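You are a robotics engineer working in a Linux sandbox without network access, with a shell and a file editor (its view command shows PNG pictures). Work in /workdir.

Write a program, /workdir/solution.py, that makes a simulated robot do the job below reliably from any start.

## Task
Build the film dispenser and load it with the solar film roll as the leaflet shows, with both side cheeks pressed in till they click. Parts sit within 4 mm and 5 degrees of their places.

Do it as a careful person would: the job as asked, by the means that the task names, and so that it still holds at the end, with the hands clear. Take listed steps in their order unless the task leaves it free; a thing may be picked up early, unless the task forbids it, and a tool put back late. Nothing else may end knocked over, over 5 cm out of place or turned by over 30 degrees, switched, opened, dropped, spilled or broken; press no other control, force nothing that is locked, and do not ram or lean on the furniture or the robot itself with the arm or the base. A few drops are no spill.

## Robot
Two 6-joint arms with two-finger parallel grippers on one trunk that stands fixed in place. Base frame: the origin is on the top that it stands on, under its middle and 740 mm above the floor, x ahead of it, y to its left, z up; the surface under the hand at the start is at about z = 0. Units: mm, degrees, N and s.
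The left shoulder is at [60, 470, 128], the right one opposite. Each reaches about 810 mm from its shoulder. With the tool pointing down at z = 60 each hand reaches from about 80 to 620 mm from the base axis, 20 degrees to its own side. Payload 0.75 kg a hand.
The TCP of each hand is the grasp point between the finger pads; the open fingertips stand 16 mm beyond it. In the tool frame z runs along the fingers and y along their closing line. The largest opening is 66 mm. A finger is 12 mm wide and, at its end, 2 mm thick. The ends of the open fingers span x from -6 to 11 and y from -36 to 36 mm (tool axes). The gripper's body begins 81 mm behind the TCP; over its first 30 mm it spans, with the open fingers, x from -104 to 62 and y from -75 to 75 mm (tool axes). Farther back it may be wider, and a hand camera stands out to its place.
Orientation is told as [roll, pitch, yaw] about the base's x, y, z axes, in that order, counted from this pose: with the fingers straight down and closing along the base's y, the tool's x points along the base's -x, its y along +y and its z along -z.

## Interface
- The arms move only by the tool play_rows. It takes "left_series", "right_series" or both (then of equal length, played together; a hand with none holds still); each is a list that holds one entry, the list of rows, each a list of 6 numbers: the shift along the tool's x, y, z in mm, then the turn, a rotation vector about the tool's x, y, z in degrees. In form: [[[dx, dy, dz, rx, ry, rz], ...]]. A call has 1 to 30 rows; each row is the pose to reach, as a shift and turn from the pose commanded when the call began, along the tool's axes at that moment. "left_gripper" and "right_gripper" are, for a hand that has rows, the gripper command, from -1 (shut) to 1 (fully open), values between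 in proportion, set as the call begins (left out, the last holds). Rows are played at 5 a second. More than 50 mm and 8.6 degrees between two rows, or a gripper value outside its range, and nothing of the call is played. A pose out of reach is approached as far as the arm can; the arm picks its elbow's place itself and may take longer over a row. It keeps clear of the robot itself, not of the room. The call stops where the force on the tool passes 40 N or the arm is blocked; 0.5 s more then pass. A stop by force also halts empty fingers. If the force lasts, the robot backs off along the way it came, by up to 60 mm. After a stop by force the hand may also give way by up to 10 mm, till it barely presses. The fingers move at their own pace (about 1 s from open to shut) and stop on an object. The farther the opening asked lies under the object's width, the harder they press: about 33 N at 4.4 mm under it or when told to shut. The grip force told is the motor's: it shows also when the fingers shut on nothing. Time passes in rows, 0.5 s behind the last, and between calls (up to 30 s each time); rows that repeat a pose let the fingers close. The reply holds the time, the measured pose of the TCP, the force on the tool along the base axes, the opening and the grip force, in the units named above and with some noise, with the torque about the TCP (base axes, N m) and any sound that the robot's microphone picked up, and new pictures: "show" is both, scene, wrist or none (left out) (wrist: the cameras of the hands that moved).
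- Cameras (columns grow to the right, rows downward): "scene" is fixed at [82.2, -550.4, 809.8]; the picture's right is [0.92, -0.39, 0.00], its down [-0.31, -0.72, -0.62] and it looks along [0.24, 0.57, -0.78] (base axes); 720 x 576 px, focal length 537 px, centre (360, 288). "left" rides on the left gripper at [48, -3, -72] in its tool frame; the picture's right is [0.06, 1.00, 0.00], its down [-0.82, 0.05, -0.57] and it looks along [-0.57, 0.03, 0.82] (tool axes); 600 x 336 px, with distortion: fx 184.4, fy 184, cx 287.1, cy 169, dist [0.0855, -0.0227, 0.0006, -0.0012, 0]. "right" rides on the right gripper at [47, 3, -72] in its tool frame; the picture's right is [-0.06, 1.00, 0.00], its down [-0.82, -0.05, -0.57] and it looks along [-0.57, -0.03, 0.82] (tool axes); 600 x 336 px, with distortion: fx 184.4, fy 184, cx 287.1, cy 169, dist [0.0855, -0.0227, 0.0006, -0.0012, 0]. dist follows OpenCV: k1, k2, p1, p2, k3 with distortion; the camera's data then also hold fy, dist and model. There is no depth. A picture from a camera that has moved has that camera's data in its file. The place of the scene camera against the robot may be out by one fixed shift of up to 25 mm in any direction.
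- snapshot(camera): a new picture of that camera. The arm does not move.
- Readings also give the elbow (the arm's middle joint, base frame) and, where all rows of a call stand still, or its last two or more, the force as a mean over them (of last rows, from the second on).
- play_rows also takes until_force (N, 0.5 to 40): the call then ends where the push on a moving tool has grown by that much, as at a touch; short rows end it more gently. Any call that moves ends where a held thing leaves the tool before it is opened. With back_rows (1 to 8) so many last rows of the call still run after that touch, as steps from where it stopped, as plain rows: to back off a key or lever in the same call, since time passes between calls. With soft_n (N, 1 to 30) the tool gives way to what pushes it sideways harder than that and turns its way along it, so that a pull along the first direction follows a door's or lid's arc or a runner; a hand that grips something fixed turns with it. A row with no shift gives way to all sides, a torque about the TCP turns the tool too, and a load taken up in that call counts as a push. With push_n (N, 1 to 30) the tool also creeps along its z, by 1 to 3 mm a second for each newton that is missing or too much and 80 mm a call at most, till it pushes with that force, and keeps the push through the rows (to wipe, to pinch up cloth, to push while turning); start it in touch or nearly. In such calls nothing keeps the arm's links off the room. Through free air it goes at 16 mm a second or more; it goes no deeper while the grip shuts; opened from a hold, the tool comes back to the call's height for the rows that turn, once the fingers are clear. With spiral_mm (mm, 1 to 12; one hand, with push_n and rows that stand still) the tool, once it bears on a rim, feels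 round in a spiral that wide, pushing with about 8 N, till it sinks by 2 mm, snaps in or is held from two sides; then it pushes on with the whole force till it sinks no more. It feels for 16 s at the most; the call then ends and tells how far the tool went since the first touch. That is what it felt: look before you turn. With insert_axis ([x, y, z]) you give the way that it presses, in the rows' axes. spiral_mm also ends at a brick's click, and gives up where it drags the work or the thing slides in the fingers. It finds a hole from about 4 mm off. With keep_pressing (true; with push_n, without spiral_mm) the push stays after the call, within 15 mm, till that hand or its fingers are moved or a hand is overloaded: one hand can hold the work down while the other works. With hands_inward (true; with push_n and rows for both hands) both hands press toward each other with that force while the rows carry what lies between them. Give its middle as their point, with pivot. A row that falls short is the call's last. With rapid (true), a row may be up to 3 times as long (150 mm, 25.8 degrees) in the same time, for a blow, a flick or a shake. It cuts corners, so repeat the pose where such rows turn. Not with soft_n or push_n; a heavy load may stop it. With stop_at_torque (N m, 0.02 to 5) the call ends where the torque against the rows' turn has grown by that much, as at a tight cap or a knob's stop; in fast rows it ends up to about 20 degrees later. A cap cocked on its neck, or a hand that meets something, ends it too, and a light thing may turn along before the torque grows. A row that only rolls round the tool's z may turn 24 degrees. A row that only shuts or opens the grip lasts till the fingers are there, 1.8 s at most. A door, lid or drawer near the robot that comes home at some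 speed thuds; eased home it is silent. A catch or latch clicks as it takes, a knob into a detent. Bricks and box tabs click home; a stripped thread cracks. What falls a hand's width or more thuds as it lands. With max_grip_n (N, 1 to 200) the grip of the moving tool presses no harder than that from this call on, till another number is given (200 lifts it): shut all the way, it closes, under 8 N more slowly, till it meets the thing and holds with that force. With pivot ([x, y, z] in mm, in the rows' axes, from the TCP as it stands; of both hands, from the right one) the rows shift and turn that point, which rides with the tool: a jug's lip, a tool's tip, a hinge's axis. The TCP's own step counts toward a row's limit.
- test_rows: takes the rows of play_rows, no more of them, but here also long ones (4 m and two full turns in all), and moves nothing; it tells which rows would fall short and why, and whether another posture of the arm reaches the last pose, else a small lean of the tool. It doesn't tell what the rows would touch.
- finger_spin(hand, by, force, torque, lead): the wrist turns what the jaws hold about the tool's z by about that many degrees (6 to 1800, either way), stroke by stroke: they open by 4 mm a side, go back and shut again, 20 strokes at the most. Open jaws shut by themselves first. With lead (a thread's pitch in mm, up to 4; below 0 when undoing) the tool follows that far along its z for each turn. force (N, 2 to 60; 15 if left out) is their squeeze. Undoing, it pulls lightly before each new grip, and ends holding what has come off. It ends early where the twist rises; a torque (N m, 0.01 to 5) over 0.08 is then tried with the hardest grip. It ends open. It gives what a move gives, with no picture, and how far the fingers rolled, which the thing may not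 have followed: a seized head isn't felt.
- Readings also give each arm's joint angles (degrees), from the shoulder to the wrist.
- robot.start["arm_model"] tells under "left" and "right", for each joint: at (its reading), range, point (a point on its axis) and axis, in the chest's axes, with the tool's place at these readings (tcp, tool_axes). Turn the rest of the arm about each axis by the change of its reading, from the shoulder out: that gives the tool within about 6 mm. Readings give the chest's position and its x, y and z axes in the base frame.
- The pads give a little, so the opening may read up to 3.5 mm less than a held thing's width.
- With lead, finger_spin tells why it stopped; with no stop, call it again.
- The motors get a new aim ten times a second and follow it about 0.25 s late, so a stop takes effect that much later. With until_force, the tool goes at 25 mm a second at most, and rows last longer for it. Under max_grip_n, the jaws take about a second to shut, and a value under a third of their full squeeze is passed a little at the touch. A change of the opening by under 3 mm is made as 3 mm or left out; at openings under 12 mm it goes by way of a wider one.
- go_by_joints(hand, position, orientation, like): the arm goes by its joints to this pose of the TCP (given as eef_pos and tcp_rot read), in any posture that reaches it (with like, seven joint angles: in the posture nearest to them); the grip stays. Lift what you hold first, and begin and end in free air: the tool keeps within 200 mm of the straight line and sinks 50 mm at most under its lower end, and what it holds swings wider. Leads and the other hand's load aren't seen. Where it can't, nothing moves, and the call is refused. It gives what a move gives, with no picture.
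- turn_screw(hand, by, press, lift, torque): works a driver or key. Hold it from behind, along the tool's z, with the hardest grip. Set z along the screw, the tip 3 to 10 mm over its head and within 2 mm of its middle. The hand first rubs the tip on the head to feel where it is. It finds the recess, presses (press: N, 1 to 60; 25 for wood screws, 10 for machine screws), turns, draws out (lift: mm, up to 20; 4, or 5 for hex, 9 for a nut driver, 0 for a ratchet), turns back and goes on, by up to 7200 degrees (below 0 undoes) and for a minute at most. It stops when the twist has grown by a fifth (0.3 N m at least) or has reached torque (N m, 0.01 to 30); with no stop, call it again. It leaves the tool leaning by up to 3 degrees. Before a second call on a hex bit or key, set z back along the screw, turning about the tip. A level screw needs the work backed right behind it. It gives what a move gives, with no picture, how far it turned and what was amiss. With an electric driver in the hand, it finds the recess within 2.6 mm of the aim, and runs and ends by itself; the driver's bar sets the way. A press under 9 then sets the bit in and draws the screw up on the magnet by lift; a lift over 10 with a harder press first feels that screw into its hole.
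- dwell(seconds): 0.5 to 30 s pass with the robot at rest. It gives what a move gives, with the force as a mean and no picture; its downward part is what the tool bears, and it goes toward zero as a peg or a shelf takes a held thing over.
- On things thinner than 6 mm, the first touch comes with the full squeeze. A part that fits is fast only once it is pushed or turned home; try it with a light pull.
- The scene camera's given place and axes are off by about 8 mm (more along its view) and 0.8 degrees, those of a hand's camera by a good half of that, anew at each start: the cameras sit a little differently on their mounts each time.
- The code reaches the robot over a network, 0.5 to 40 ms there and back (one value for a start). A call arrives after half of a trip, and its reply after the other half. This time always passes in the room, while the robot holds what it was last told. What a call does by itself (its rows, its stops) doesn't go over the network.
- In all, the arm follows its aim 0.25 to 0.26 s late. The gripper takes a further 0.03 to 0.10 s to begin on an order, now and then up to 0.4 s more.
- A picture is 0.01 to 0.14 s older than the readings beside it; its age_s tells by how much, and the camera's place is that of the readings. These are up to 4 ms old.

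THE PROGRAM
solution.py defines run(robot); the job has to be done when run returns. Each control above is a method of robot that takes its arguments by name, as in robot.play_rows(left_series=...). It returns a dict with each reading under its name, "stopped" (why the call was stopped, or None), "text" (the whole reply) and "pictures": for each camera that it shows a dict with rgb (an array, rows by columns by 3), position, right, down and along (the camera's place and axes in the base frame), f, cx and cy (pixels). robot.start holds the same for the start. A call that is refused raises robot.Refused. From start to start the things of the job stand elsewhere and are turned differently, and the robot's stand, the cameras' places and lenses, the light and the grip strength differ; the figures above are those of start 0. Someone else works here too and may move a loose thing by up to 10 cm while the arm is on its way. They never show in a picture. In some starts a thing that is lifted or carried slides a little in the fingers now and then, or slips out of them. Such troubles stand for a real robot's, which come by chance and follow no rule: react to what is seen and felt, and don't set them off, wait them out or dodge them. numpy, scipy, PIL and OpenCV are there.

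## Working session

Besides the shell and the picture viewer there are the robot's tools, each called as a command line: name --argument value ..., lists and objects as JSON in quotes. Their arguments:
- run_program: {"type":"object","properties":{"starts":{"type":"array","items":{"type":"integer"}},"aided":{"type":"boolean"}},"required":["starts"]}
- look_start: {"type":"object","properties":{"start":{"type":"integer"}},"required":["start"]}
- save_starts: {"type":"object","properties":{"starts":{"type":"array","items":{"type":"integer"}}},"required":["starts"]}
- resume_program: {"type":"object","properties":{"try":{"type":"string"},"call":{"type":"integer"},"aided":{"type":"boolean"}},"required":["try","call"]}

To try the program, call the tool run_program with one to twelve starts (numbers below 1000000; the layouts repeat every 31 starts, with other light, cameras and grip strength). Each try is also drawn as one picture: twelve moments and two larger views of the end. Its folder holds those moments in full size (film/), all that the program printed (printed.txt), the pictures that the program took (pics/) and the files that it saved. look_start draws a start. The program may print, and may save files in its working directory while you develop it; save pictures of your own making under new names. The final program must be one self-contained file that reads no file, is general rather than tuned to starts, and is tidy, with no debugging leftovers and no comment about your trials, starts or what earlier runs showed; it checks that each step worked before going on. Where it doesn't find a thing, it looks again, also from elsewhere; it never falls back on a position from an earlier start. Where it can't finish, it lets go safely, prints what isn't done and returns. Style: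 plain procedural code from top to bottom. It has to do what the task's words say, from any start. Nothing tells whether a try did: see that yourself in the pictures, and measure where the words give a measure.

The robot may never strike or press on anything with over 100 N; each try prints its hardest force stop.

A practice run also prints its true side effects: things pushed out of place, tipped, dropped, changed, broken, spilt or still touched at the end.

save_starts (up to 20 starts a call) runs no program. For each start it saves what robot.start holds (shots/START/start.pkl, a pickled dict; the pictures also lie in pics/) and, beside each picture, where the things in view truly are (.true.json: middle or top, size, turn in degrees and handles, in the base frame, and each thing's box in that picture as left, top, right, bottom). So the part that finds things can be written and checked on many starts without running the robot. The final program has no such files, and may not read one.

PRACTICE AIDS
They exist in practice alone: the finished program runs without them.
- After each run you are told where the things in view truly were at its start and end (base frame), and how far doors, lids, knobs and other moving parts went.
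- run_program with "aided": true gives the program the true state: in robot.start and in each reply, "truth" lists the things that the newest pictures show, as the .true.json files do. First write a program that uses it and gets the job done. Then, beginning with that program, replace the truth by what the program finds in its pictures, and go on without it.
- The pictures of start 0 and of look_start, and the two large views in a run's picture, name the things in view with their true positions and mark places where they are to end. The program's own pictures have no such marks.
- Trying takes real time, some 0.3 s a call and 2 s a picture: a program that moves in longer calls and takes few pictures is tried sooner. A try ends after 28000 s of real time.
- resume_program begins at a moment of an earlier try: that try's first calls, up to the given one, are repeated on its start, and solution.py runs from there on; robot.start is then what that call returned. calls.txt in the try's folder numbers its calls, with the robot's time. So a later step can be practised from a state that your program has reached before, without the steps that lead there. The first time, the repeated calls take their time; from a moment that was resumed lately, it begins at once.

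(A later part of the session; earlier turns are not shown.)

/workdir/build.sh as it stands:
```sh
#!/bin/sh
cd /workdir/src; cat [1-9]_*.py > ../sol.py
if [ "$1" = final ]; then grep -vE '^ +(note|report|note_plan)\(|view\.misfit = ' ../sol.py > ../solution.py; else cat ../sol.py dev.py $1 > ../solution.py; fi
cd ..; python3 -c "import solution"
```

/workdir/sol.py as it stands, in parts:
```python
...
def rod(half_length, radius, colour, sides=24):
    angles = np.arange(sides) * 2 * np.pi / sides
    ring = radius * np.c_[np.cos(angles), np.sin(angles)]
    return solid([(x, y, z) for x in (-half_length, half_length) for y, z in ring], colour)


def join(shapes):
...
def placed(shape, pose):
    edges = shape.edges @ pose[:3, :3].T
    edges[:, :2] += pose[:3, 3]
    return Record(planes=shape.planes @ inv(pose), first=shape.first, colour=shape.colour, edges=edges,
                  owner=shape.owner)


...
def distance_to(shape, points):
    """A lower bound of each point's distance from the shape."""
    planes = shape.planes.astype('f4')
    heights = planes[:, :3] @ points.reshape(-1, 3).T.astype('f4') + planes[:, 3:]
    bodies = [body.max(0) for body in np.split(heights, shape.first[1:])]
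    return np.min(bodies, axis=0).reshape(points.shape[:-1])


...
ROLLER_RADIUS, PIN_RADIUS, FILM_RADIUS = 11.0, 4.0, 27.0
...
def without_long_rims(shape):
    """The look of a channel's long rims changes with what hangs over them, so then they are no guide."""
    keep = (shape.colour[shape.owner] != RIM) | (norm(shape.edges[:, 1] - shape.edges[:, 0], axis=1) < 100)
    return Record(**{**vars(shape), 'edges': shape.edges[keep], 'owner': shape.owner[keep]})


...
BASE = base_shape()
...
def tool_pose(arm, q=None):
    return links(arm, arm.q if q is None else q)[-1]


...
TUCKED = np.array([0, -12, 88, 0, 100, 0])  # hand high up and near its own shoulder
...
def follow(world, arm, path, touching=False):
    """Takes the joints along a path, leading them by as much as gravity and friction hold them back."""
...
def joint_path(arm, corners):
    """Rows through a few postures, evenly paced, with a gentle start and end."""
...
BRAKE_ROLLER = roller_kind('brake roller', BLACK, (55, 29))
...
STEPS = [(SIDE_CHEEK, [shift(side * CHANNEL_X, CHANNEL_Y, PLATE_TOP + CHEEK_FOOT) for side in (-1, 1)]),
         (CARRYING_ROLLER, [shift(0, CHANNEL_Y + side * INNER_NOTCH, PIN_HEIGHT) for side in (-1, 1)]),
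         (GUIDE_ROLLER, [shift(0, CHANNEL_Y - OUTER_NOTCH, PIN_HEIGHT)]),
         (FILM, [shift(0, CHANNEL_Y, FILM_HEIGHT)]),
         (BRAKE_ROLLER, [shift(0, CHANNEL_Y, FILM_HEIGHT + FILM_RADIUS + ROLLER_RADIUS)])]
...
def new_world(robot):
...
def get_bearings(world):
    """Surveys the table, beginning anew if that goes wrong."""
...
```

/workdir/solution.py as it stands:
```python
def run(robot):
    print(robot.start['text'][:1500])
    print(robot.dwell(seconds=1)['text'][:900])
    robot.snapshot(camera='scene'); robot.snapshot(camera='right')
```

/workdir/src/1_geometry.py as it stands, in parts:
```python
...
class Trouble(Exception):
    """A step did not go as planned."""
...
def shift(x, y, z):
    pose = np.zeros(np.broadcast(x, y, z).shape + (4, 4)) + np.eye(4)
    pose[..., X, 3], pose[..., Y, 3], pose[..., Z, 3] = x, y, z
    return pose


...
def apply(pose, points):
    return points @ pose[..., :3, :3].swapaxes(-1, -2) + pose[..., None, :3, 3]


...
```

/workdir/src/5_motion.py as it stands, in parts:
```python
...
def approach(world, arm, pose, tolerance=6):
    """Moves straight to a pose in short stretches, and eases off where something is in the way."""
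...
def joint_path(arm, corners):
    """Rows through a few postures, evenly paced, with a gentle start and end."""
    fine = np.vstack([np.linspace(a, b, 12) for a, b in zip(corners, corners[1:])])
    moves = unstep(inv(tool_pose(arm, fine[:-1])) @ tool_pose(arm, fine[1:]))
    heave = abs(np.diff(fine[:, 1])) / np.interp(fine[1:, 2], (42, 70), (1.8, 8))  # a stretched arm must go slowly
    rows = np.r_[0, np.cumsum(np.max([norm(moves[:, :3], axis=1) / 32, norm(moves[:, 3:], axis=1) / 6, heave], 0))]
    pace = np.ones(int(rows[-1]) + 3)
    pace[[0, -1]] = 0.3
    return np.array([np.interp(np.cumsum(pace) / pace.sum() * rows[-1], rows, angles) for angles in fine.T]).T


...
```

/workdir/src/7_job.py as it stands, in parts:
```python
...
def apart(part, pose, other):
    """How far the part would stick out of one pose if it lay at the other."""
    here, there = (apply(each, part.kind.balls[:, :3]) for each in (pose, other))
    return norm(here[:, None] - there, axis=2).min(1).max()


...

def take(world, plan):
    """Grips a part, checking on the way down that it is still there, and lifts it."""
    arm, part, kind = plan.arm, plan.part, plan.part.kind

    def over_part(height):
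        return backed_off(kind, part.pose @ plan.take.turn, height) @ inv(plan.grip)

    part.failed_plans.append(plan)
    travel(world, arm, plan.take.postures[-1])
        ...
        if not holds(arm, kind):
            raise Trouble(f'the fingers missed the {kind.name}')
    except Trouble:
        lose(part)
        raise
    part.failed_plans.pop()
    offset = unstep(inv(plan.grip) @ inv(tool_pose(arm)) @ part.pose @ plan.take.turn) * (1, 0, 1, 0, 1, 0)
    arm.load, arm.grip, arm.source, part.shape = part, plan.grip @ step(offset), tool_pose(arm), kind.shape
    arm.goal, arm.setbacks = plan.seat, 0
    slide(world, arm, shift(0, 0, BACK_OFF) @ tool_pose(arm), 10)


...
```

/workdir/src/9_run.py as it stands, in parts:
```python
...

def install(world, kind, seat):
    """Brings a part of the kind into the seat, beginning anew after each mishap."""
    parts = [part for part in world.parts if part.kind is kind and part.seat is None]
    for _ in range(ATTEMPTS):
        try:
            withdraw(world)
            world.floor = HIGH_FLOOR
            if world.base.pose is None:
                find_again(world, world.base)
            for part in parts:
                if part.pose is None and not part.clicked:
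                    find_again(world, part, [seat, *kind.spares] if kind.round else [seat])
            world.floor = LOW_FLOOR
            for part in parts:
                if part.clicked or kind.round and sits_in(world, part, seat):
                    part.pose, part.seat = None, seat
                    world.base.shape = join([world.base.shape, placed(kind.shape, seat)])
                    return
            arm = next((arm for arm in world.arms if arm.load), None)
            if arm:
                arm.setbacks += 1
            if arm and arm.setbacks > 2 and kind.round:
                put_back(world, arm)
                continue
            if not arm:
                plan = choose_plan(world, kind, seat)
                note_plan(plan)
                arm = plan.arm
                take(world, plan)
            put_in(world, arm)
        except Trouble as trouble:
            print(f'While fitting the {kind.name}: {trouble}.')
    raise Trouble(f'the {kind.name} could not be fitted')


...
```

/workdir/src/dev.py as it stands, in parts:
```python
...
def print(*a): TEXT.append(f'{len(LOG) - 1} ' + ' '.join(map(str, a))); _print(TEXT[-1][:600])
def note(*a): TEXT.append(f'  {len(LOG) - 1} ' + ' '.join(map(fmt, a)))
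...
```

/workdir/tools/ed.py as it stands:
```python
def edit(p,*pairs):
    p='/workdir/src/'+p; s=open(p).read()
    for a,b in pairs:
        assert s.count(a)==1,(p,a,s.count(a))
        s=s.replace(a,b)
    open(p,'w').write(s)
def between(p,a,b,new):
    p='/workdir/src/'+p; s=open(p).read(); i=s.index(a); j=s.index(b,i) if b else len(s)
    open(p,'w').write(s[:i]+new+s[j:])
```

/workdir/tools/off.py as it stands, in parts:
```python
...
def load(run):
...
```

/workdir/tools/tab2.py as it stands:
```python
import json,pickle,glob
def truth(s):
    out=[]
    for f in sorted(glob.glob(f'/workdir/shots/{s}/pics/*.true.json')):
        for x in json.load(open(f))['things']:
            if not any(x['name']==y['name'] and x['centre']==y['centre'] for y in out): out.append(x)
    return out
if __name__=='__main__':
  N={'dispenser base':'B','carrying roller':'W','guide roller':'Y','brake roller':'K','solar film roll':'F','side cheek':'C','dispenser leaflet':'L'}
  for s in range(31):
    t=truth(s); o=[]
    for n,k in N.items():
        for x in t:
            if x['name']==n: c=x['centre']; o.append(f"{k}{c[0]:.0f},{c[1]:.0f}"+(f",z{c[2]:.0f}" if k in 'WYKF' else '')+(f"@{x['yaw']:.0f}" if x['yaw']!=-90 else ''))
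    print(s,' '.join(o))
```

```bash
cd /workdir && cat src/4_vision.py; cat src/x_drop.py; cat tools/off.py
```

```text
# ---------------------------------------------------------------- pictures

PICTURE = np.array([600, 336])


def project(lens, points):
    x, y = np.moveaxis(points[..., :2] / np.maximum(points[..., 2:], 1e-3), -1, 0)
    k1, k2, p1, p2, k3 = lens.distortion
    square = np.minimum(x * x + y * y, 3.8)
    gain = 1 + square * (k1 + square * (k2 + square * k3))
    bent = [x * gain + 2 * p1 * x * y + p2 * (square + 2 * x * x),
            y * gain + 2 * p2 * x * y + p1 * (square + 2 * y * y)]
    return np.stack(bent, -1) * lens.focal + lens.centre


def rays_through(lens, pixels):
    rays = np.concatenate([(pixels - lens.centre) / lens.focal, np.ones_like(pixels[..., :1])], -1)
    for _ in range(5):
        rays[..., :2] += 0.9 * (pixels - project(lens, rays)) / lens.focal
    return rays


def in_picture(pixels, border):
    return ((pixels > border) & (pixels < PICTURE - 1 - border)).all(-1)


def sample(image, pixels):
    return cv2.remap(image, pixels.astype('f4'), None, cv2.INTER_LINEAR, borderMode=cv2.BORDER_REPLICATE)


def log_colours(rgb):
    """Red over green, blue over green, and green itself, as logarithms."""
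    red, green, blue = np.moveaxis(np.log(rgb + 8), -1, 0)
    return np.stack([red - green, blue - green, green], -1)


def table_tint(images):
    """The grey-green of the table as one camera renders it."""
    red, blue, level = log_colours(np.array(images)[:, ::2, ::2]).reshape(-1, 3).T
    lit = (level > 4.1) & (level < 5.5)
    counts = np.histogram2d(red[lit], blue[lit], bins=80, range=[(-0.5, 0.3), (-0.45, 0.35)])[0]
    counts = cv2.GaussianBlur(counts, (0, 0), 1.5)
    peaks = (counts == cv2.dilate(counts, np.ones((5, 5)))) & (counts > 0.04 * counts.max())
    tints = np.argwhere(peaks) * 0.01 - (0.495, 0.445)
    odds = np.log(counts[peaks]) - ((tints.sum(1) + 0.16) / 0.05) ** 2 / 2 - (np.ptp(tints, 1) / 0.25) ** 2 / 2
    near = lit & (norm(np.c_[red, blue] - tints[odds.argmax()], axis=1) < 0.035)
    return np.median([red[near], blue[near]], axis=1)


def relative_colours(image, tint):
    """Log colours counted from the table's, which takes out colour cast and exposure."""
    colours = log_colours(image) - (*tint, 0)
    table = (norm(colours[..., :2], axis=-1) < 0.04) & (colours[..., 2] > 4.1)
    level = np.median(colours[table][:, 2]) if table.sum() > 3000 else 5.1
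    burnt_out = image.min(-1, keepdims=True) > 247
    return np.where(burnt_out, (0.1, 0.1, 0.5), colours - (0, 0, level)).astype('f4')


def likeness(colours, colour):
    """How well relative colours suit one of the things' colours, from 0 to 1."""
    def over(value, softness):
        return 0.5 + 0.5 * np.tanh(value / softness)

    red, blue, level = np.moveaxis(colours, -1, 0)
    if colour == TABLE:
        return over(0.06 - np.hypot(red, blue), 0.02)
    if colour == YELLOW:
        return over(-blue - 0.1 - 0.8 * np.maximum(red, 0.15), 0.1)
    if colour == BLUE:
        return over(blue - 0.31 + 0.1 * np.clip(-level - 0.4, 0, 1), 0.06)
    if colour == TEAL:
        return over(0.03 - red, 0.05) * over(blue - 0.07, 0.03) * over(0.36 - blue, 0.05)
    if colour == BLACK:
        return over(-level - 0.45, 0.15) * over(0.33 - blue, 0.06) * over(red + blue - 0.11, 0.05)
    neutral = (over(red + blue - 0.11, 0.05) * over(0.33 - blue, 0.06) * over(0.17 - red + blue, 0.06)
               * over(red + 0.06, 0.05))
    if colour == WHITE:  # brighter than the base's grey, or in the shade at least warmer
        return neutral * np.maximum(over(level - 0.2, 0.1), over(red - blue, 0.025) * over(level + 0.65, 0.2))
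    return neutral * over(0.5 - level, 0.1)


def set_camera(view, errors):
    """Places a view's camera, given the arm's six joint errors and the six of the camera's mount."""
    view.in_tool = step(errors[6:]) @ view.mount
    view.camera = tool_pose(view.arm, view.reading + errors[:6]) @ view.in_tool
    return view.camera


def first_met(view, scenery, rays):
    """The depth and colour of what each ray meets first of the fingers, the robot and the scenery."""
    eye, directions = view.camera[:3, 3], rays @ view.camera[:3, :3].T
    centres, radii = view.balls[:, :3] - eye, view.balls[:, 3] + 3
    along = unit(directions) @ centres.T
    hit = (along > 0) & ((centres ** 2).sum(1) - along ** 2 < radii ** 2)
    fingers = cast(view.fingers, view.in_tool[:3, 3], rays @ view.in_tool[:3, :3].T, view.arm.finger_margin)[0]
    depth = np.minimum(fingers, np.where(hit, along - radii, np.inf).min(1) / norm(rays, axis=1))
    colour = np.where(np.isfinite(depth), BLACK, TABLE)
    for shape in scenery:
        meets, body = cast(shape, eye, directions, 1.5)
        colour, depth = np.where(meets < depth, shape.colour[body], colour), np.minimum(depth, meets)
    return depth, colour


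# ---------------------------------------------------------------- fitting a shape to its edges

VIEW_SPREAD = np.array([1.2, 1.2, 1.2, 0.2, 0.2, 0.2])  # what calibration leaves of a camera's error
BLUR_SPREAD = 0.3  # pixels by which an outline may look too wide or too narrow
WIDE, CLOSE = (12, 8, 5, 3, 3), (4, 3, 3)  # pixels within which the rounds of a fit look for edges
ROUND = 0.01  # the spread of a rod's roll about its axis, which does not show


def outline(view, shape, pose, scenery, gap=4):
    """Points on the edges of the shape that should show in the view, with outward normals."""
    seen_as = inv(view.camera) @ pose
    eye, rotation = inv(seen_as)[:3, 3], seen_as[:3, :3]
    faces = shape.edges[:, 2:]
    facing = ((eye - shape.edges[:, :1]) * faces).sum(2) > 0
    colours = shape.colour[shape.owner]
    skin = facing.all(1) & np.isin(colours, (RIM, YELLOW, TEAL)) & (faces.prod(1).sum(1) < 0.9)
    edges = np.flatnonzero(((facing.sum(1) == 1) | skin) & (colours != OTHER))
    ends = apply(seen_as, shape.edges[edges, :2])
    lengths = norm(ends[:, 1] - ends[:, 0], axis=1) * view.lens.focal[0] / ends[..., Z].mean(1).clip(60)
    counts = np.clip(lengths / gap, 1, 80).astype(int)
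    edges = np.repeat(edges, counts)
    spans = shape.edges[edges, 1] - shape.edges[edges, 0]
    ranks = np.arange(len(edges)) - np.repeat(np.cumsum(counts) - counts, counts)
    points = shape.edges[edges, 0] + spans * ((ranks + 0.5) / np.repeat(counts, counts))[:, None]
    seen = apply(seen_as, points)
    pixels = project(view.lens, seen)
    keep = (seen[:, Z] > 15) & in_picture(pixels, 4)
    edges, spans, points, seen, pixels = edges[keep], spans[keep], points[keep], seen[keep], pixels[keep]
    along = (project(view.lens, apply(seen_as, points + 0.2 * unit(spans))) - pixels) / 0.2
    normals = unit(along)[:, ::-1] * (-1, 1)

    def look_beside(offset):
        depth, body = cast(shape, eye, rays_through(view.lens, pixels + offset * normals) @ rotation)
        return depth, np.where(np.isfinite(depth), body, -1)

    (depth_a, body_a), (depth_b, body_b) = look_beside(-0.25), look_beside(0.25)
    owner, colour, colour_of = shape.owner[edges], colours[edges], np.r_[shape.colour, -1]
    normals[body_b == owner] *= -1
    beside = colour_of[np.where(body_b == owner, body_a, body_b)]
    keep = ((body_a == owner) | (body_b == owner)) & (np.where(body_b == owner, depth_a, depth_b) > seen[:, Z] - 4)
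    keep &= (beside != colour) & (colour_of[look_beside(2.5)[1]] != colour)
    keep &= ~((colour == GREY) & (beside >= 0)) & ~((colour == RIM) & (beside == YELLOW))
    keep &= (colour != TEAL) | (norm(eye[1:]) > 110)  # from close by, the film is no more than a mirror
    for offset in (-2, 2):
        depth, behind = first_met(view, scenery, rays_through(view.lens, pixels + offset * normals))
        keep &= (depth > seen[:, Z]) & (behind != colour)
    if shape is CHEEK:  # the shade below a channel's rim looks like the cheek itself
        for offset in (3, 6, 9):
            keep &= first_met(view, scenery, rays_through(view.lens, pixels + offset * normals))[1] != RIM
    moved = project(view.lens, apply(seen_as @ step(0.01 * np.eye(6)), points[keep]))
    slopes = ((moved - pixels[keep]) * normals[keep]).sum(2).T / 0.01
    return Record(points=points[keep], pixels=pixels[keep], normals=normals[keep], colour=colour[keep],
                  beside=beside[keep], behind=behind[keep], slopes=slopes, scale=norm(along[keep], axis=1))


def match_edges(view, edge, reach):
    """For each outline point: how far out the picture's edge lies, how sure that is, and whether all is blank."""
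    if not len(edge.pixels):
        return np.zeros((3, 0))
    offsets = np.arange(-reach - 2.5, reach + 2.51, 0.5)
    pixels = edge.pixels[:, None] + edge.normals[:, None] * offsets[:, None]
    along = edge.normals[:, None, ::-1] * (-1, 1)
    rgb, colours = (np.mean([sample(image, pixels + k * along) for k in (-1, 0, 1)], 0)
                    for image in (view.image, view.colours))
    inner, outer = slice(1, -9), slice(9, -1)
    sure = np.zeros((len(pixels), len(offsets) - 10))
    for colour in np.unique(edge.colour):
        mine = edge.colour == colour
        like = likeness(colours[mine], colour)
        sure[mine] = like[:, inner] * (1 - like[:, outer])
        if colour == BLUE:  # an unlit face shows no colour
            dark = np.maximum(like, 0.5 - 0.5 * np.tanh((colours[mine, :, 2] + 0.6) / 0.15))
            sure[mine] = np.maximum(sure[mine], 0.6 * dark[:, inner] * (1 - dark[:, outer]))
        if colour == TEAL:  # the film mirrors its surroundings along its outline
            layers = [sample(view.colours, pixels[mine, inner] - depth * edge.normals[mine, None])
                      for depth in (0, 3, 6)]
            inside = np.max([weight * likeness(layer, TEAL) for weight, layer in zip((1, 0.8, 0.6), layers)], 0)
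            sure[mine] = inside * (1 - like[:, outer])
        if colour == BLACK:  # the base's plate in the shade looks black too, and differs in brightness alone
            differs = np.clip(abs(colours[mine, outer, 2] - colours[mine, inner, 2]) / 0.2, 0, 1)
            sure[mine] = np.maximum(sure[mine], (edge.behind[mine, None] == GREY) * like[:, inner] * differs)
        if colour == RIM:
            darker = np.clip((colours[mine, 2:-8, 2] - colours[mine, 8:-2, 2]) / 0.2, 0, 1)
            sure[mine] = np.where(edge.beside[mine, None] >= 0, like[:, inner] * darker, sure[mine])
    for backdrop, mine in ((BLUE, edge.behind == BLUE), (TABLE, edge.colour == TEAL)):
        like = likeness(colours[mine], backdrop)
        sure[mine] = np.maximum(sure[mine], 0.6 * (1 - like[:, inner]) * like[:, outer])
    by_tint = (edge.colour == GREY) | ((edge.colour == RIM) & (edge.beside < 0))  # against shade on the table
    by_tint = by_tint[:, None] | ((edge.colour == BLACK)[:, None] & (likeness(colours[:, outer], TABLE) > 0.4))
    contrast = np.where(by_tint[..., None], (-0.5, 1, -0.5), unit(rgb[:, outer] - rgb[:, inner]))
    change = rgb[:, 2:] - rgb[:, :-2]
    before, here, after = ((change[:, 3 + k:k - 5] * contrast).sum(2) for k in range(3))
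    sure *= (here >= before) & (here > after) & (here > np.where(by_tint, 1, 2.5))
    sure *= in_picture(pixels[:, 5:-5], 2)
    strength = np.sqrt(here.clip(0) / (here.clip(0) + 20))
    best = np.arange(len(pixels)), (sure * strength * np.exp(-0.5 * (offsets[5:-5] / reach) ** 2)).argmax(1)
    fraction = (before - after)[best] / np.minimum(before - 2 * here + after, -1e-6)[best]
    blank = norm(np.ptp(colours[:, abs(offsets) <= 3], axis=1), axis=1) < 0.07
    return offsets[5:-5][best[1]] + 0.25 * fraction.clip(-1, 1), sure[best], blank


def adjoint(pose):
    """Turns a small step in the frame of pose's parent into the same motion as a step of pose."""
    return unstep(inv(pose) @ step(0.01 * np.eye(6)) @ pose).T / 0.01


def guess(shape, pose, spread):
    return Record(shape=shape, pose=pose, spread=spread)


def fit(views, guesses, scenery, reaches=WIDE, trusted=None):
    """Moves guessed shapes onto the edges in the pictures. All cameras but the trusted one may give a little."""
    count, middle = len(guesses), guesses[0].pose
    spreads = [item.spread for item in guesses] + [VIEW_SPREAD * (0.01 if view is trusted else 1) for view in views]
    prior = np.diag(np.r_[np.ravel(spreads), np.full(count * len(views), BLUR_SPREAD)] ** -2.0)
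    state = np.zeros(len(prior))
    for reach in reaches:
        steps = step(state[:6 * len(spreads)].reshape(-1, 6))
        poses = [item.pose @ moved for item, moved in zip(guesses, steps)]
        shapes = [placed(item.shape, pose) for item, pose in zip(guesses, poses)]
        rows = []
        for blur, (v, k) in enumerate(product(range(len(views)), range(count)), 6 * len(spreads)):
            pose = middle @ steps[count + v] @ inv(middle) @ poses[k]
            edge = outline(views[v], guesses[k].shape, pose, scenery + shapes[:k] + shapes[k + 1:])
            slopes = np.zeros((len(edge.pixels), len(state)))
            slopes[:, 6 * k:6 * k + 6] = edge.slopes
            slopes[:, 6 * (count + v):6 * (count + v) + 6] = edge.slopes @ adjoint(inv(middle) @ pose)
            slopes[:, blur] = 1
            offsets, sure, blank = match_edges(views[v], edge, reach)
            telling = edge.slopes[:, :3] ** 2 / (0.25 + (edge.slopes[:, :3] ** 2).sum(1, keepdims=True))
            rows.append((slopes, offsets - state[blur] + slopes @ state, sure, blank, np.full(len(sure), k),
                         telling / (telling.sum(0) + 2)))
        slopes, misses, sure, blank, owners, telling = map(np.concatenate, zip(*rows))
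        for scale in np.maximum(reach / np.array([1, 2, 4, 4]), 0.7):
            weights = (sure > 0.25) * sure / (1 + ((misses - slopes @ state) / scale) ** 2) ** 2
            covariance = inv(slopes.T @ (slopes * weights[:, None]) + prior)
            state = covariance @ slopes.T @ (weights * misses)
    good = (sure > 0.25) & (abs(misses - slopes @ state) < 1.2)
    found = []
    for k, item in enumerate(guesses):
        own, hits = slice(6 * k, 6 * k + 6), good[owners == k]
        support = np.min(hits @ telling[owners == k] / (telling[owners == k].sum(0) + 1e-6),
                         where=np.array(item.spread[:3]) > 2.5, initial=1)
        found.append(Record(shape=item.shape, pose=item.pose @ step(state[own]), change=state[own],
                            covariance=covariance[own, own], spread=np.sqrt(np.diag(covariance)[own]),
                            count=hits.sum(), blank=blank[owners == k].sum(), share=hits.sum() / max(len(hits), 1),
                            support=support))
    return found


def borne_out(found):
    """Do the pictures show enough of the fitted edges, also of those that fix what the guess left open?"""
    return found.count >= 16 and found.share > 0.45 and found.support > 0.22


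def merit(found):
    return found.count * found.share ** 2 * (0.2 + found.support)


def slid_by(views, rod, scenery):
    """How far a rod lies off its pose along its own axis, going by where its flanks show and where all is blank."""
    shifts, scores = np.arange(-120, 121, 4), np.zeros(61)
    for view in views:
        edge = outline(view, placed(rod.shape, np.diag([2.2, 1, 1, 1])), rod.pose, scenery)
        offsets, sure, blank = match_edges(view, edge, 2)
        evidence = (1.0 * ((sure > 0.25) & (abs(offsets) < 1.5)) - blank) * np.minimum(edge.scale, 0.7)
        scores += (abs(edge.points[:, X] - shifts[:, None]) < 120) @ evidence
    gains = scores - scores[shifts == 0] - 0.01 * abs(shifts)
    return shifts[gains.argmax()] if gains.max() > 2.8 else 0


def best_of(views, found, starts, spread, scenery, reaches):
    """The fit that does best from some other starting poses, unless an earlier one does nearly as well."""
    tries = [fit(views, [guess(found.shape, start, spread)], scenery, reaches, views[0])[0] for start in starts]
    return max([found, *filter(borne_out, tries)], key=lambda each: merit(each) * (1.2 if each is found else 1))


def firm_fit(world, views, guesses, scenery):
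    """Like fit, trusting the first view. Edges that lie side by side mislead, so several starts are tried."""
    best = fit(views, guesses, scenery, WIDE, views[0])
    for k, item in enumerate(guesses):
        others = scenery + [placed(found.shape, found.pose) for found in best if found is not best[k]]
        spread = np.array(item.spread)
        best[k] = best_of(views, best[k], item.pose @ shift((-3.5, 0, 3.5), 0, 0), spread, others, CLOSE)
        if not borne_out(best[k]):
            offsets = world.random.normal(0, spread, (12, 6)) * np.linspace(0, 6, 12)[:, None]
            best[k] = best_of(views, best[k], item.pose @ step(offsets), 3 * spread, others, WIDE)
        if best[k].share < 0.7:
            offsets = world.random.normal(0, spread, (8, 6))
            best[k] = best_of(views, best[k], best[k].pose @ step(offsets), spread, others, CLOSE)
        if spread[3] == ROUND:
            slid = slid_by(views, best[k], others)
            if slid or best[k].support < 0.6:
                starts = best[k].pose @ shift(slid + np.arange(-26, 27, 13), 0, 0)
                best[k] = best_of(views, best[k], starts, (5, *spread[1:]), others, WIDE)
    return fit(views, [guess(item.shape, found.pose, item.spread) for item, found in zip(guesses, best)], scenery,
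               CLOSE, views[0])


# ---------------------------------------------------------------- searching the table

CELL = 4.0
TABLE_GRID = np.stack(np.meshgrid(np.arange(-120, 780, CELL), np.arange(-780, 720, CELL)), -1)


def colour_map(views, colour, height):
    """The table from above at one height: +1 where the views show the colour, -1 where not, 0 if unseen."""
    total, weight = 0, 0
    points = np.dstack([TABLE_GRID, np.full(TABLE_GRID.shape[:2], height)])
    for view in views:
        seen = apply(inv(view.camera), points)
        pixels = project(view.lens, seen)
        shows = (seen[..., Z] > 40) & in_picture(pixels, 2) & (sample(view.depth, pixels / 4) > seen[..., Z])
        sharpness = shows * (view.camera[Z, 3] - height) * 1e5 / norm(seen, axis=-1).clip(200) ** 3
        total += sharpness * (2 * sample(likeness(view.colours, colour), pixels) - 1)
        weight += sharpness
    return (total / (weight + 0.05)).astype('f4')


def pattern_kernel(patches, yaw):
    """Each patch is a weight and the ranges of |x| and y that it covers."""
    size = int(max(np.hypot(x[1], max(np.abs(y))) for _, x, y in patches) / CELL) + 1
    u, v = np.meshgrid(*[np.arange(-size, size + 1) * CELL] * 2)
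    x, y = np.tensordot(turn(Z, -yaw)[:2, :2], [u, v], 1)
    covers = [(abs(x) >= xs[0]) & (abs(x) <= xs[1]) & (y >= ys[0]) & (y <= ys[1]) for _, xs, ys in patches]
    return sum(patch[0] * cover / cover.sum() for patch, cover in zip(patches, covers)).astype('f4')


def usable_depth(view, scenery, colour):
    """A coarse picture of how deep the view sees; nought where a known thing accounts for the colour."""
    pixels = np.stack(np.meshgrid(*[np.arange(0.0, size, 4) for size in PICTURE]), -1)
    rays = rays_through(view.lens, pixels).reshape(-1, 3)
    depth = first_met(view, [], rays)[0]
    for shape in scenery:
        if colour in shape.colour:
            meets, body = cast(shape, view.camera[:3, 3], rays @ view.camera[:3, :3].T, 3)
            depth[np.isfinite(meets) & (shape.colour[body] == colour)] = 0
    return cv2.erode(depth.clip(0, 5000).reshape(pixels.shape[:2]).astype('f4'), np.ones((2, 2)))


def search(views, pattern, scenery, count):
    """The best few places for a pattern of colour patches at given heights."""
    for view in views:
        view.depth = usable_depth(view, scenery, pattern.layers[0][0])
    maps = [colour_map(views, colour, height) for colour, height, _ in pattern.layers]
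    yaws = np.arange(0, pattern.period, 4)
    scores = np.array([sum(cv2.filter2D(image, -1, pattern_kernel(patches, yaw), borderType=cv2.BORDER_CONSTANT)
                           for image, (_, _, patches) in zip(maps, pattern.layers)) for yaw in yaws])
    places = []
    while len(places) < count and scores.max() > 0.2:
        best, row, column = np.unravel_index(scores.argmax(), scores.shape)
        pose = shift(*TABLE_GRID[row, column], 0) @ turn(Z, yaws[best])
        places.append(pose @ pattern.rest)
        covered = (abs((TABLE_GRID - pose[:2, 3]) @ pose[:2, :2]) < pattern.extent).all(-1)
        scores[np.cos(2 * np.pi * (yaws - yaws[best]) / pattern.period) > -0.5] *= ~covered
    return places



# fault injection: drop parts while they are lifted or carried
import sys
DROPS = {'side cheek': 1, 'carrying roller': 2, 'guide roller': 1, 'film roll': 1, 'brake roller': 1}
LAST_STEP = 5
del STEPS[LAST_STEP:]
_follow = follow; RNG = []
def follow(world, arm, path, touching=False):
    if not RNG: RNG.append(np.random.default_rng(int(abs(world.robot.start['left_eef_pos'][0] * 10 + world.robot.start['right_eef_pos'][1] * 1000))))
    f = sys._getframe(1); names = (f.f_code.co_name, f.f_back.f_code.co_name); rng = RNG[0]
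    if arm.load and DROPS.get(arm.load.kind.name) and not getattr(arm.load, 'dropped', 0) and (names == ('slide', 'take') and rng.random() < .35 or names == ('travel', 'put_in')):
        DROPS[arm.load.kind.name] -= 1; arm.load.dropped = 1
        k = len(path) if names[1] == 'take' else rng.integers(2, len(path) + 1)
        aims = [q - arm.errors[:6] + friction_band(arm, q)[0] for q in path]
        play(world, arm, aims[:max(k - 4, 1)])
        play(world, arm, aims[max(k - 4, 1):k] + [aims[k - 1]], **{arm.name + '_gripper': 1})
        play(world, arm, [arm.aim] * 7, **{arm.name + '_gripper': -1})
        raise Trouble(f'INJECTED drop in {names[1]} at {tool_pose(arm)[:3, 3].round()}')
    return _follow(world, arm, path, touching)
import sys,pickle,glob,time; sys.path[:0]=['/workdir','/workdir/tools']
import sol; from sol import *
sol.note=sol.report=sol.note_plan=sol.fmt=lambda *a:None
from tab2 import truth
np.set_printoptions(precision=2,suppress=True,linewidth=190)
def load(run):
    if '_' not in run: run=sorted(glob.glob(f'/workdir/runs/*_start{run}'))[-1].split('/')[-1]
    D=pickle.load(open(f'/workdir/runs/{run}/log.pkl','rb'))
    L,N,E=D if isinstance(D,tuple) else (D,{},None)
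    w=new_world(Record(start=L[0][2])); w.log=L; w.notes=N; w.truth=truth(int(run.split('start')[1])%31); V=[]
    if E is None:
        import re; t=open(f'/workdir/runs/{run}/printed.txt').read().split('\n'); E=[(np.array(x.strip('[] ').split(),float),None) for x in t[3:5]]
    for a,(e,t) in zip(w.arms,E): a.errors=e; a.tint=t; a.finger_margin=1.5
    for i,(name,kw,r,_) in enumerate(L[1:],1):
        read(w,r)
        for a in w.arms:
            if a.name in r.get('pictures',{}): v=taken_view(w,a,r['pictures'][a.name]); v.rgb=r['pictures'][a.name]['rgb']; v.call=i; v.note=N.get(i); v.truth=r.get('truth'); V.append(v)
    for a in w.arms:
        if a.tint is None and any(v.arm is a for v in V):
            a.tint=table_tint([v.image for v in V if v.arm is a][:5])
            for v in V:
                if v.arm is a: v.colours=relative_colours(v.image,a.tint)
    return w,V
def restore(w,v):
    for t,p in zip(w.things,v.note['poses']): t.pose=p
    for p,s,k in zip(w.parts,v.note['seats'],v.note['stand']): p.seat=s; p.shape=CHEEK_IN_STAND if k else p.kind.shape
    w.base.shape=join([without_long_rims(BASE)]+[placed(p.kind.shape,p.seat) for p in w.parts if p.seat is not None])
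def by_call(V,*calls): return [next(v for v in V if v.call==c) for c in calls]
def true_poses(w,name,things=None):
    out=[]
    for t in things or w.truth:
        if name in t['name']:
            c=list(t['centre'])
            if name in('base','leaflet'): c[2]=0
            if 'cheek' in name: c[2]+=CHEEK_FOOT-60
            out.append(shift(*c)@turn(Z,t['yaw']))
    return out
def draw(v,items,sc=1.5,scen=(),gamma=.8,label=''):
    im=cv2.resize((255*(v.rgb[...,::-1]/255.)**gamma).astype('uint8'),None,fx=sc,fy=sc,interpolation=cv2.INTER_CUBIC)
    for it in items:
        e=outline(v,it[0],it[1],it[2] if len(it)>2 else scen)
        if not len(e.pixels): continue
        r,q,_=match_edges(v,e,3)
        for u,n,a,b in zip(e.pixels,e.normals,r,q):
            cv2.circle(im,tuple(np.round(((u+.5)*sc-.5)*16).astype(int)),int(9*sc),(0,255,0) if b>.25 and abs(a)<1.2 else (0,160,255) if b>.25 else (0,0,255),-1,cv2.LINE_AA,4)
    cv2.putText(im,f'{v.call} {v.arm.name[0]} {label}',(4,14),0,.5,(0,0,255)); return im
def mosaic(ims,cols,f='/workdir/view/c.png'):
    ims=list(ims)
    while len(ims)%cols: ims.append(np.zeros_like(ims[0]))
    cv2.imwrite(f,np.vstack([np.hstack(ims[i:i+cols]) for i in range(0,len(ims),cols)]))
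def ortho(V,h=10):
    P=np.dstack([TABLE_GRID,np.full(TABLE_GRID.shape[:2],h)]); tot=0; wt=0
    for v in V:
        s=apply(inv(v.camera),P); px=project(v.lens,s); k=((s[...,2]>40)&in_picture(px,2)&(sample(v.depth,px/4)>s[...,2]))*1e5*(v.camera[2,3])/norm(s,axis=-1).clip(200)**3
        tot=tot+k[...,None]*sample(v.image,px); wt=wt+k
    return (tot/(wt[...,None]+.05)).clip(0,255).astype('uint8')[...,::-1].transpose(1,0,2)[::-1,::-1].copy()
```

```bash
cd /workdir && cat > src/x_t.py <<'E'
def _run(robot):
    world = new_world(robot); arm = world.arms[1]
    start = arm.q.copy(); goal = start.copy(); goal[1:5] += 0.35 * (TUCKED - start)[1:5]; goal[5] = 0
    for scale in (1, 1, 1.3, 1.6, 0.7):
        path = joint_path(arm, np.array([arm.q, goal]))
        n = int(len(path) / scale); full = np.array([arm.q, *path])
        path = np.array([np.interp(np.linspace(0, len(full) - 1, n + 1)[1:], range(len(full)), a) for a in full.T]).T
        try:
            follow(world, arm, path); print(scale, 'ok', len(path), arm.q)
        except Trouble as t:
            print(scale, str(t)[:90], arm.q)
            follow(world, arm, np.linspace(arm.q, goal, 30))
        follow(world, arm, np.linspace(arm.q, start + (0, 2.5, -1.5, 0, 0, 0), 30))
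        r = follow(world, arm, np.linspace(arm.q, start, 5)); print(r['right_wrist_force'], arm.q)
E
./build.sh x_t.py
```

```text
(no output)
```

resume_program --try "038_start232" --call 402

```text
start 232: the program ran to its end; ended at 1013 s after 20 calls; force stops 3, the hardest at 40 N; side effects: fd brake is still touched; picture: runs/042_start232/film.png
truly, at the start (base frame, mm): dispenser base middle [298.0, -184.0, 12.0], turned -7.0 degrees; carrying roller middle [172.0, 144.0, 11.0], turned -78.0 degrees; guide roller middle [313.0, 200.0, 20.0], turned -90.0 degrees; brake roller middle [368.0, 200.0, 20.0], turned -90.0 degrees; carrying roller middle [491.0, 260.0, 11.0], turned -86.0 degrees; solar film roll middle [245.0, -430.0, 36.0], turned -90.0 degrees; side cheek middle [405.0, -375.0, 69.0], turned -90.0 degrees; side cheek middle [405.0, -445.0, 69.0], turned -90.0 degrees; dispenser leaflet middle [612.0, -121.0, 133.0], turned -90.0 degrees
truly, at the end (base frame, mm): dispenser base middle [298.0, -184.0, 12.0], turned -7.0 degrees; carrying roller middle [297.0, -204.0, 43.0], turned 173.0 degrees; guide roller middle [290.0, -241.0, 43.0], turned 173.0 degrees; brake roller middle [364.0, 197.0, 34.0], turned -89.0 degrees; carrying roller middle [301.0, -159.0, 43.0], turned 173.0 degrees; solar film roll middle [300.0, -182.0, 73.0], turned 173.0 degrees; side cheek middle [171.0, -166.0, 69.0], turned 173.0 degrees; side cheek middle [425.0, -197.0, 69.0], turned -7.0 degrees; dispenser leaflet middle [612.0, -121.0, 133.0], turned -90.0 degrees; roller wax tub middle [650.0, 430.0, 45.0], turned -72.0 degrees
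1 1 ok 11 [59.36 30.26 55.84 13.89 67.63  0.23]
4 [-4.8, -6.9, -4.7] [ 59.35  54.    37.23  21.78  51.69 -38.8 ]
5 1 ok 11 [59.14 30.79 55.64 14.19 67.92  0.1 ]
8 [-2.6, -4.5, -3.6] [ 59.38  53.58  38.72  22.14  50.52 -38.79]
9 1.3 the right hand was stopped: stopped in row 5 (right hand): the force on the tool passed it [ 59.43  52.49  43.91  20.48  53.29 -30.77]
14 [3.4, 5.2, -1.8] [ 59.39  54.19  37.17  21.72  51.03 -38.45]
15 1.6 the right hand was stopped: stopped in row 4 (right hand): the force on the tool passed it [ 59.39  53.52  40.67  20.17  55.35 -29.93]
20 FAILED } hand was stopped: {reply["stopped"]}')
<run_path>.Trouble: the right hand was stopped: stopped in row 7 (right hand): the force on the tool passed its limit at 40 N (the readings are from after the stop); the commanded pose is now the measured one

20 calls 21 pictures 0 cpu 0 time 1012.6
```

```bash
cd /workdir && cat > e_.py <<'E'
import sys; sys.path.insert(0, 'tools')
from ed import *
edit('src/5_motion.py',
 ("""    heave = abs(np.diff(fine[:, 1])) / np.interp(fine[1:, 2], (42, 70), (1.8, 8))  # a stretched arm must go slowly
""", """    heave = abs(np.diff(fine[:, 1])) / np.interp(fine[1:, 2], (35, 45, 75), (1, 1.6, 8))  # slow with a stretched arm
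"""))
edit('src/7_job.py',
 ("""def take(world, plan):""", '''def fitted_rods(world):
    return [part for part in world.parts if part.kind.round and part.seat is not None]


def draw_out(world, arm):
    """A rod with an end under a fitted one would lever that out if lifted. So it is drawn clear lengthwise."""
    pose, along = arm.load.pose, np.arange(-140, 141, 5)
    above = apply(inv(world.base.pose) @ shift(0, 0, np.arange(10, 61, 10)) @ pose, np.outer(along, (1, 0, 0)))
    covered = [x for rod in fitted_rods(world)
               for x in along[distance_to(placed(rod.shape, rod.seat), above).min(0) < 6]]
    if covered and min(covered) * max(covered) > 0:
        nearest = min(covered, key=abs)
        note('draw out', nearest)
        with suppress(Blocked):
            approach(world, arm, pose @ shift(nearest - 155 * np.sign(nearest), 0, 0) @ inv(arm.grip))


def take(world, plan):'''),
 ("""    arm.goal, arm.setbacks = plan.seat, 0
""", """    arm.goal, arm.setbacks, part.pose = plan.seat, 0, tool_pose(arm) @ arm.grip
    if kind.round:
        draw_out(world, arm)
"""))
edit('src/9_run.py',
 ('''def install(world, kind, seat):
    """Brings a part of the kind into the seat, beginning anew after each mishap."""
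    parts = [part for part in world.parts if part.kind is kind and part.seat is None]
''', '''def set_seat(world, part, seat):
    """A part with a seat counts as fitted, and as a piece of the base."""
    part.pose, part.seat = None, seat
    fitted = [placed(each.kind.shape, each.seat) for each in world.parts if each.seat is not None]
    world.base.shape = join([without_long_rims(BASE), *fitted])


def install(world, kind, seat):
    """Brings a part of the kind into the seat, beginning anew after each mishap. Gives the number of mishaps."""
    parts, mishaps = [part for part in world.parts if part.kind is kind and part.seat is None], 0
'''),
 ("""                    part.pose, part.seat = None, seat
                    world.base.shape = join([world.base.shape, placed(kind.shape, seat)])
                    return
""", """                    note('sits', kind.name, kind.round and round(apart(part, part.pose, world.base.pose @ seat), 1))
                    set_seat(world, part, seat)
                    return mishaps
"""),
 ("""            print(f'While fitting the {kind.name}: {trouble}.')
    raise Trouble(f'the {kind.name} could not be fitted')
""", '''            mishaps += 1
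            print(f'While fitting the {kind.name}: {trouble}.')
    raise Trouble(f'the {kind.name} could not be fitted')


def lies_open(world, part):
    offsets = [(other.seat - part.seat)[:3, 3] for other in fitted_rods(world)]
    return not any(abs(y) < FILM_RADIUS and z > 0 for _, y, z in offsets)


def complete(world, kind, seat, rounds=3):
    """Fits a part. A mishap may have knocked out other rods, so then those are found anew, and refitted if need be."""
    if install(world, kind, seat) and rounds:
        for part in fitted_rods(world):
            own_seat = part.seat
            if own_seat is not seat and lies_open(world, part):
                set_seat(world, part, None)
                part.last_seen = world.base.pose @ own_seat
                complete(world, part.kind, own_seat, rounds - 1)
'''),
 ("""                install(world, kind, seat)
        print(""", """                complete(world, kind, seat)
        print("""))
E
python3 e_.py && sed -i 's/(1, 1, 1.3, 1.6, 0.7)/(1.3, 1.6, 2)/' src/x_t.py && ./build.sh x_t.py; sed -n 1,76p src/1_geometry.py
```

```text
"""Builds the film dispenser and loads it with the solar film roll.

The hand cameras find the parts and, by looking at the base, measure the errors of the arms. One hand
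then fetches a part while the other one watches it being lined up with its seat. Poses are 4 x 4
matrices; lengths are in mm, angles in degrees, forces in N.
"""
from contextlib import suppress
from functools import cache
from itertools import product
from types import SimpleNamespace as Record

import cv2
import numpy as np
from numpy.linalg import inv, norm
from scipy.optimize import least_squares
from scipy.spatial import ConvexHull
from scipy.spatial.transform import Rotation


class Trouble(Exception):
    """A step did not go as planned."""


class Blocked(Trouble):
    """A hand did not get where it was sent."""


# ---------------------------------------------------------------- poses

X, Y, Z = range(3)


def shift(x, y, z):
    pose = np.zeros(np.broadcast(x, y, z).shape + (4, 4)) + np.eye(4)
    pose[..., X, 3], pose[..., Y, 3], pose[..., Z, 3] = x, y, z
    return pose


def turn(axis, angle):
    pose = np.zeros(np.shape(angle) + (4, 4)) + np.eye(4)
    i, j = (axis + 1) % 3, (axis + 2) % 3
    pose[..., i, i] = pose[..., j, j] = np.cos(np.radians(angle))
    pose[..., j, i] = np.sin(np.radians(angle))
    pose[..., i, j] = -pose[..., j, i]
    return pose


def step(change):
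    """The pose for a shift and a rotation vector."""
    change = np.array(change, float)
    pose = shift(*change.T[:3])
    pose[..., :3, :3] = Rotation.from_rotvec(change[..., 3:], degrees=True).as_matrix()
    return pose


def unstep(pose):
    rotation = Rotation.from_matrix(pose[..., :3, :3]).as_rotvec(degrees=True)
    return np.concatenate([pose[..., :3, 3], rotation], -1)


def yaw_of(pose):
    return np.degrees(np.arctan2(pose[Y, X], pose[X, X]))


def flat(pose):
    return shift(pose[X, 3], pose[Y, 3], 0) @ turn(Z, yaw_of(pose))


def apply(pose, points):
    return points @ pose[..., :3, :3].swapaxes(-1, -2) + pose[..., None, :3, 3]


def unit(vectors):
    return vectors / (norm(vectors, axis=-1, keepdims=True) + 1e-12)

Traceback (most recent call last):
  File "/workdir/e_.py", line 3, in <module>
    edit('src/5_motion.py',
    ~~~~^^^^^^^^^^^^^^^^^^^
  File "/workdir/tools/ed.py", line 2, in edit
    p='/workdir/src/'+p; s=open(p).read()
                           ~~~~^^^
FileNotFoundError: [Errno 2] No such file or directory: '/workdir/src/src/5_motion.py'
```

resume_program --try "038_start232" --call 402

```text
start 232: the program ran to its end; ended at 981 s after 10 calls; force stops 2, the hardest at 40 N; side effects: fd brake is still touched; picture: runs/043_start232/film.png
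truly, at the start (base frame, mm): dispenser base middle [298.0, -184.0, 12.0], turned -7.0 degrees; carrying roller middle [172.0, 144.0, 11.0], turned -78.0 degrees; guide roller middle [313.0, 200.0, 20.0], turned -90.0 degrees; brake roller middle [368.0, 200.0, 20.0], turned -90.0 degrees; carrying roller middle [491.0, 260.0, 11.0], turned -86.0 degrees; solar film roll middle [245.0, -430.0, 36.0], turned -90.0 degrees; side cheek middle [405.0, -375.0, 69.0], turned -90.0 degrees; side cheek middle [405.0, -445.0, 69.0], turned -90.0 degrees; dispenser leaflet middle [612.0, -121.0, 133.0], turned -90.0 degrees
truly, at the end (base frame, mm): dispenser base middle [298.0, -184.0, 12.0], turned -7.0 degrees; carrying roller middle [297.0, -204.0, 43.0], turned 173.0 degrees; guide roller middle [290.0, -241.0, 43.0], turned 173.0 degrees; brake roller middle [365.0, 198.0, 37.0], turned -90.0 degrees; carrying roller middle [301.0, -159.0, 43.0], turned 173.0 degrees; solar film roll middle [300.0, -182.0, 73.0], turned 173.0 degrees; side cheek middle [171.0, -166.0, 69.0], turned 173.0 degrees; side cheek middle [425.0, -197.0, 69.0], turned -7.0 degrees; dispenser leaflet middle [612.0, -121.0, 133.0], turned -90.0 degrees; roller wax tub middle [650.0, 430.0, 45.0], turned -72.0 degrees
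1 1 ok 11 [59.28 30.3  55.8  14.36 67.94  0.07]
4 [0.2, 1.3, -4.4] [ 59.34  54.1   37.81  21.96  50.82 -38.81]
5 1 the right hand was stopped: stopped in row 5 (right hand): the force on the tool passed it [ 59.36  53.34  41.51  20.2   54.06 -31.09]
10 FAILED } hand was stopped: {reply["stopped"]}')
<run_path>.Trouble: the right hand was stopped: stopped in row 7 (right hand): the force on the tool passed its limit at 40 N (the readings are from after the stop); the commanded pose is now the measured one

10 calls 11 pictures 0 cpu 0 time 980.5
```

```bash
cd /workdir && sed -i "s#edit('src/#edit('#" e_.py && python3 e_.py && cat > src/x_t.py <<'E'
def _run(robot):
    world = new_world(robot); arm = world.arms[1]
    start = arm.q.copy(); goal = start.copy(); goal[1:5] += 0.35 * (TUCKED - start)[1:5]; goal[5] = 0
    for scale in (1, 1, 1.15, 1.3, 1.3, 1.6, 2):
        path = joint_path(arm, np.array([arm.q, goal]))
        n = int(len(path) / scale); full = np.array([arm.q, *path])
        path = np.array([np.interp(np.linspace(0, len(full) - 1, n + 1)[1:], range(len(full)), a) for a in full.T]).T
        try:
            follow(world, arm, path); print(scale, 'ok', len(path), arm.q)
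        except Trouble as t:
            print(scale, str(t)[:90], arm.q)
            follow(world, arm, np.linspace(arm.q, goal, 30))
        follow(world, arm, np.linspace(arm.q, start + (0, 2.5, 1.5, 0, 0, 0), 44))
        r = follow(world, arm, np.linspace(arm.q, start, 5))
E
./build.sh x_t.py
```

```text
(no output)
```

resume_program --try "038_start232" --call 402

```text
start 232: the program ran to its end; ended at 1083 s after 41 calls; force stops 3, the hardest at 40 N; side effects: fd brake is still touched; picture: runs/044_start232/film.png
truly, at the start (base frame, mm): dispenser base middle [298.0, -184.0, 12.0], turned -7.0 degrees; carrying roller middle [172.0, 144.0, 11.0], turned -78.0 degrees; guide roller middle [313.0, 200.0, 20.0], turned -90.0 degrees; brake roller middle [368.0, 200.0, 20.0], turned -90.0 degrees; carrying roller middle [491.0, 260.0, 11.0], turned -86.0 degrees; solar film roll middle [245.0, -430.0, 36.0], turned -90.0 degrees; side cheek middle [405.0, -375.0, 69.0], turned -90.0 degrees; side cheek middle [405.0, -445.0, 69.0], turned -90.0 degrees; dispenser leaflet middle [612.0, -121.0, 133.0], turned -90.0 degrees
truly, at the end (base frame, mm): dispenser base middle [298.0, -184.0, 12.0], turned -7.0 degrees; carrying roller middle [297.0, -204.0, 43.0], turned 173.0 degrees; guide roller middle [290.0, -241.0, 43.0], turned 173.0 degrees; brake roller middle [367.0, 198.0, 46.0], turned -90.0 degrees; carrying roller middle [301.0, -159.0, 43.0], turned 173.0 degrees; solar film roll middle [300.0, -182.0, 73.0], turned 173.0 degrees; side cheek middle [171.0, -166.0, 69.0], turned 173.0 degrees; side cheek middle [425.0, -197.0, 69.0], turned -7.0 degrees; dispenser leaflet middle [612.0, -121.0, 133.0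], turned -90.0 degrees; roller wax tub middle [650.0, 430.0, 45.0], turned -72.0 degrees
1 1 ok 14 [59.29 30.74 55.25 14.23 68.15  0.17]
6 1 ok 15 [59.28 30.38 56.26 14.35 67.63 -0.09]
11 1.15 ok 12 [59.35 30.75 55.68 14.14 68.09  0.27]
16 1.3 ok 11 [59.27 30.07 56.59 14.62 67.06 -0.46]
21 1.3 the right hand was stopped: stopped in row 4 (right hand): the force on the tool passed it [ 59.23  55.85  39.73  21.08  52.67 -34.93]
28 1.6 the right hand was stopped: stopped in row 4 (right hand): the force on the tool passed it [ 59.18  56.39  39.66  21.16  52.7  -35.15]
35 2 the right hand was stopped: stopped in row 4 (right hand): the force on the tool passed it [ 59.44  52.95  41.29  19.92  55.28 -29.52]
41 calls 42 pictures 0 cpu 1 time 1083.1
```

```bash
cd /workdir && sed -i 's/(35, 45, 75), (1, 1.6, 8))  # slow with a stretched arm/(35, 45, 75), (0.7, 1.3, 8))  # a stretched arm goes slowly/' src/5_motion.py && grep -n "heave =" src/5_motion.py | awk '{print length($0)}' && cat > src/x_res.py <<'E'
# resume with an assembled dispenser: all but the kinds in UNDONE count as fitted
UNDONE = [BRAKE_ROLLER]
def _run(robot):
    world = new_world(robot)
    seats = [(kind, seat) for kind, seats in STEPS for seat in seats]
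    for part, (kind, seat) in zip(world.parts, seats):
        if kind not in UNDONE: part.seat = seat
    set_seat(world, world.parts[0], world.parts[0].seat)
    everything, world.parts = world.parts, [p for p in world.parts if p.seat is None]
    get_bearings(world); world.parts = everything
    _install = install
    for kind, seat in seats:
        if kind in UNDONE:
            complete(world, kind, seat)
    print('done')
_install = install; FIRST = [1]
def install(world, kind, seat):
    first = FIRST and FIRST.pop()
    return _install(world, kind, seat) + bool(first)
E
./build.sh x_res.py
```

```text
125
```

```bash
cd /workdir && sed -i 's/# a stretched arm goes slowly/# slow when stretched/' src/5_motion.py && ./build.sh x_res.py
```

```text
(no output)
```

resume_program --try "038_start232" --call 410

```text
start 232: the program ran to its end; ended at 1700 s after 223 calls; force stops 1, the hardest at 40 N; side effects: none; picture: runs/045_start232/film.png
truly, at the start (base frame, mm): dispenser base middle [298.0, -184.0, 12.0], turned -7.0 degrees; carrying roller middle [172.0, 144.0, 11.0], turned -78.0 degrees; guide roller middle [313.0, 200.0, 20.0], turned -90.0 degrees; brake roller middle [368.0, 200.0, 20.0], turned -90.0 degrees; carrying roller middle [491.0, 260.0, 11.0], turned -86.0 degrees; solar film roll middle [245.0, -430.0, 36.0], turned -90.0 degrees; side cheek middle [405.0, -375.0, 69.0], turned -90.0 degrees; side cheek middle [405.0, -445.0, 69.0], turned -90.0 degrees; dispenser leaflet middle [612.0, -121.0, 133.0], turned -90.0 degrees
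truly, at the end (base frame, mm): dispenser base middle [298.0, -184.0, 12.0], turned -7.0 degrees; carrying roller middle [297.0, -204.0, 43.0], turned 173.0 degrees; guide roller middle [290.0, -241.0, 43.0], turned 173.0 degrees; brake roller middle [298.0, -182.0, 111.0], turned 173.0 degrees; carrying roller middle [301.0, -159.0, 43.0], turned 173.0 degrees; solar film roll middle [300.0, -182.0, 73.0], turned 173.0 degrees; side cheek middle [171.0, -166.0, 69.0], turned 173.0 degrees; side cheek middle [425.0, -197.0, 69.0], turned -7.0 degrees; roller wax tub middle [650.0, 430.0, 45.0], turned -72.0 degrees; core plug box middle [660.0, -640.0, 26.0], turned -99.0 degrees
75 While surveying the table: the base was not found.
149 While surveying the table: the base was not found.
223 While surveying the table: the base was not found.
223 FAILED ", line 1663, in _run
    get_bearings(world); world.parts = everything
    ~~~~~~~~~~~~^^^^^^^
  File "solution.py", line 1528, in get_bearings
    raise Trouble('the table could not be surveyed')
<run_path>.Trouble: the table could not be surveyed

223 calls 224 pictures 90 cpu 181 time 1700.3
```

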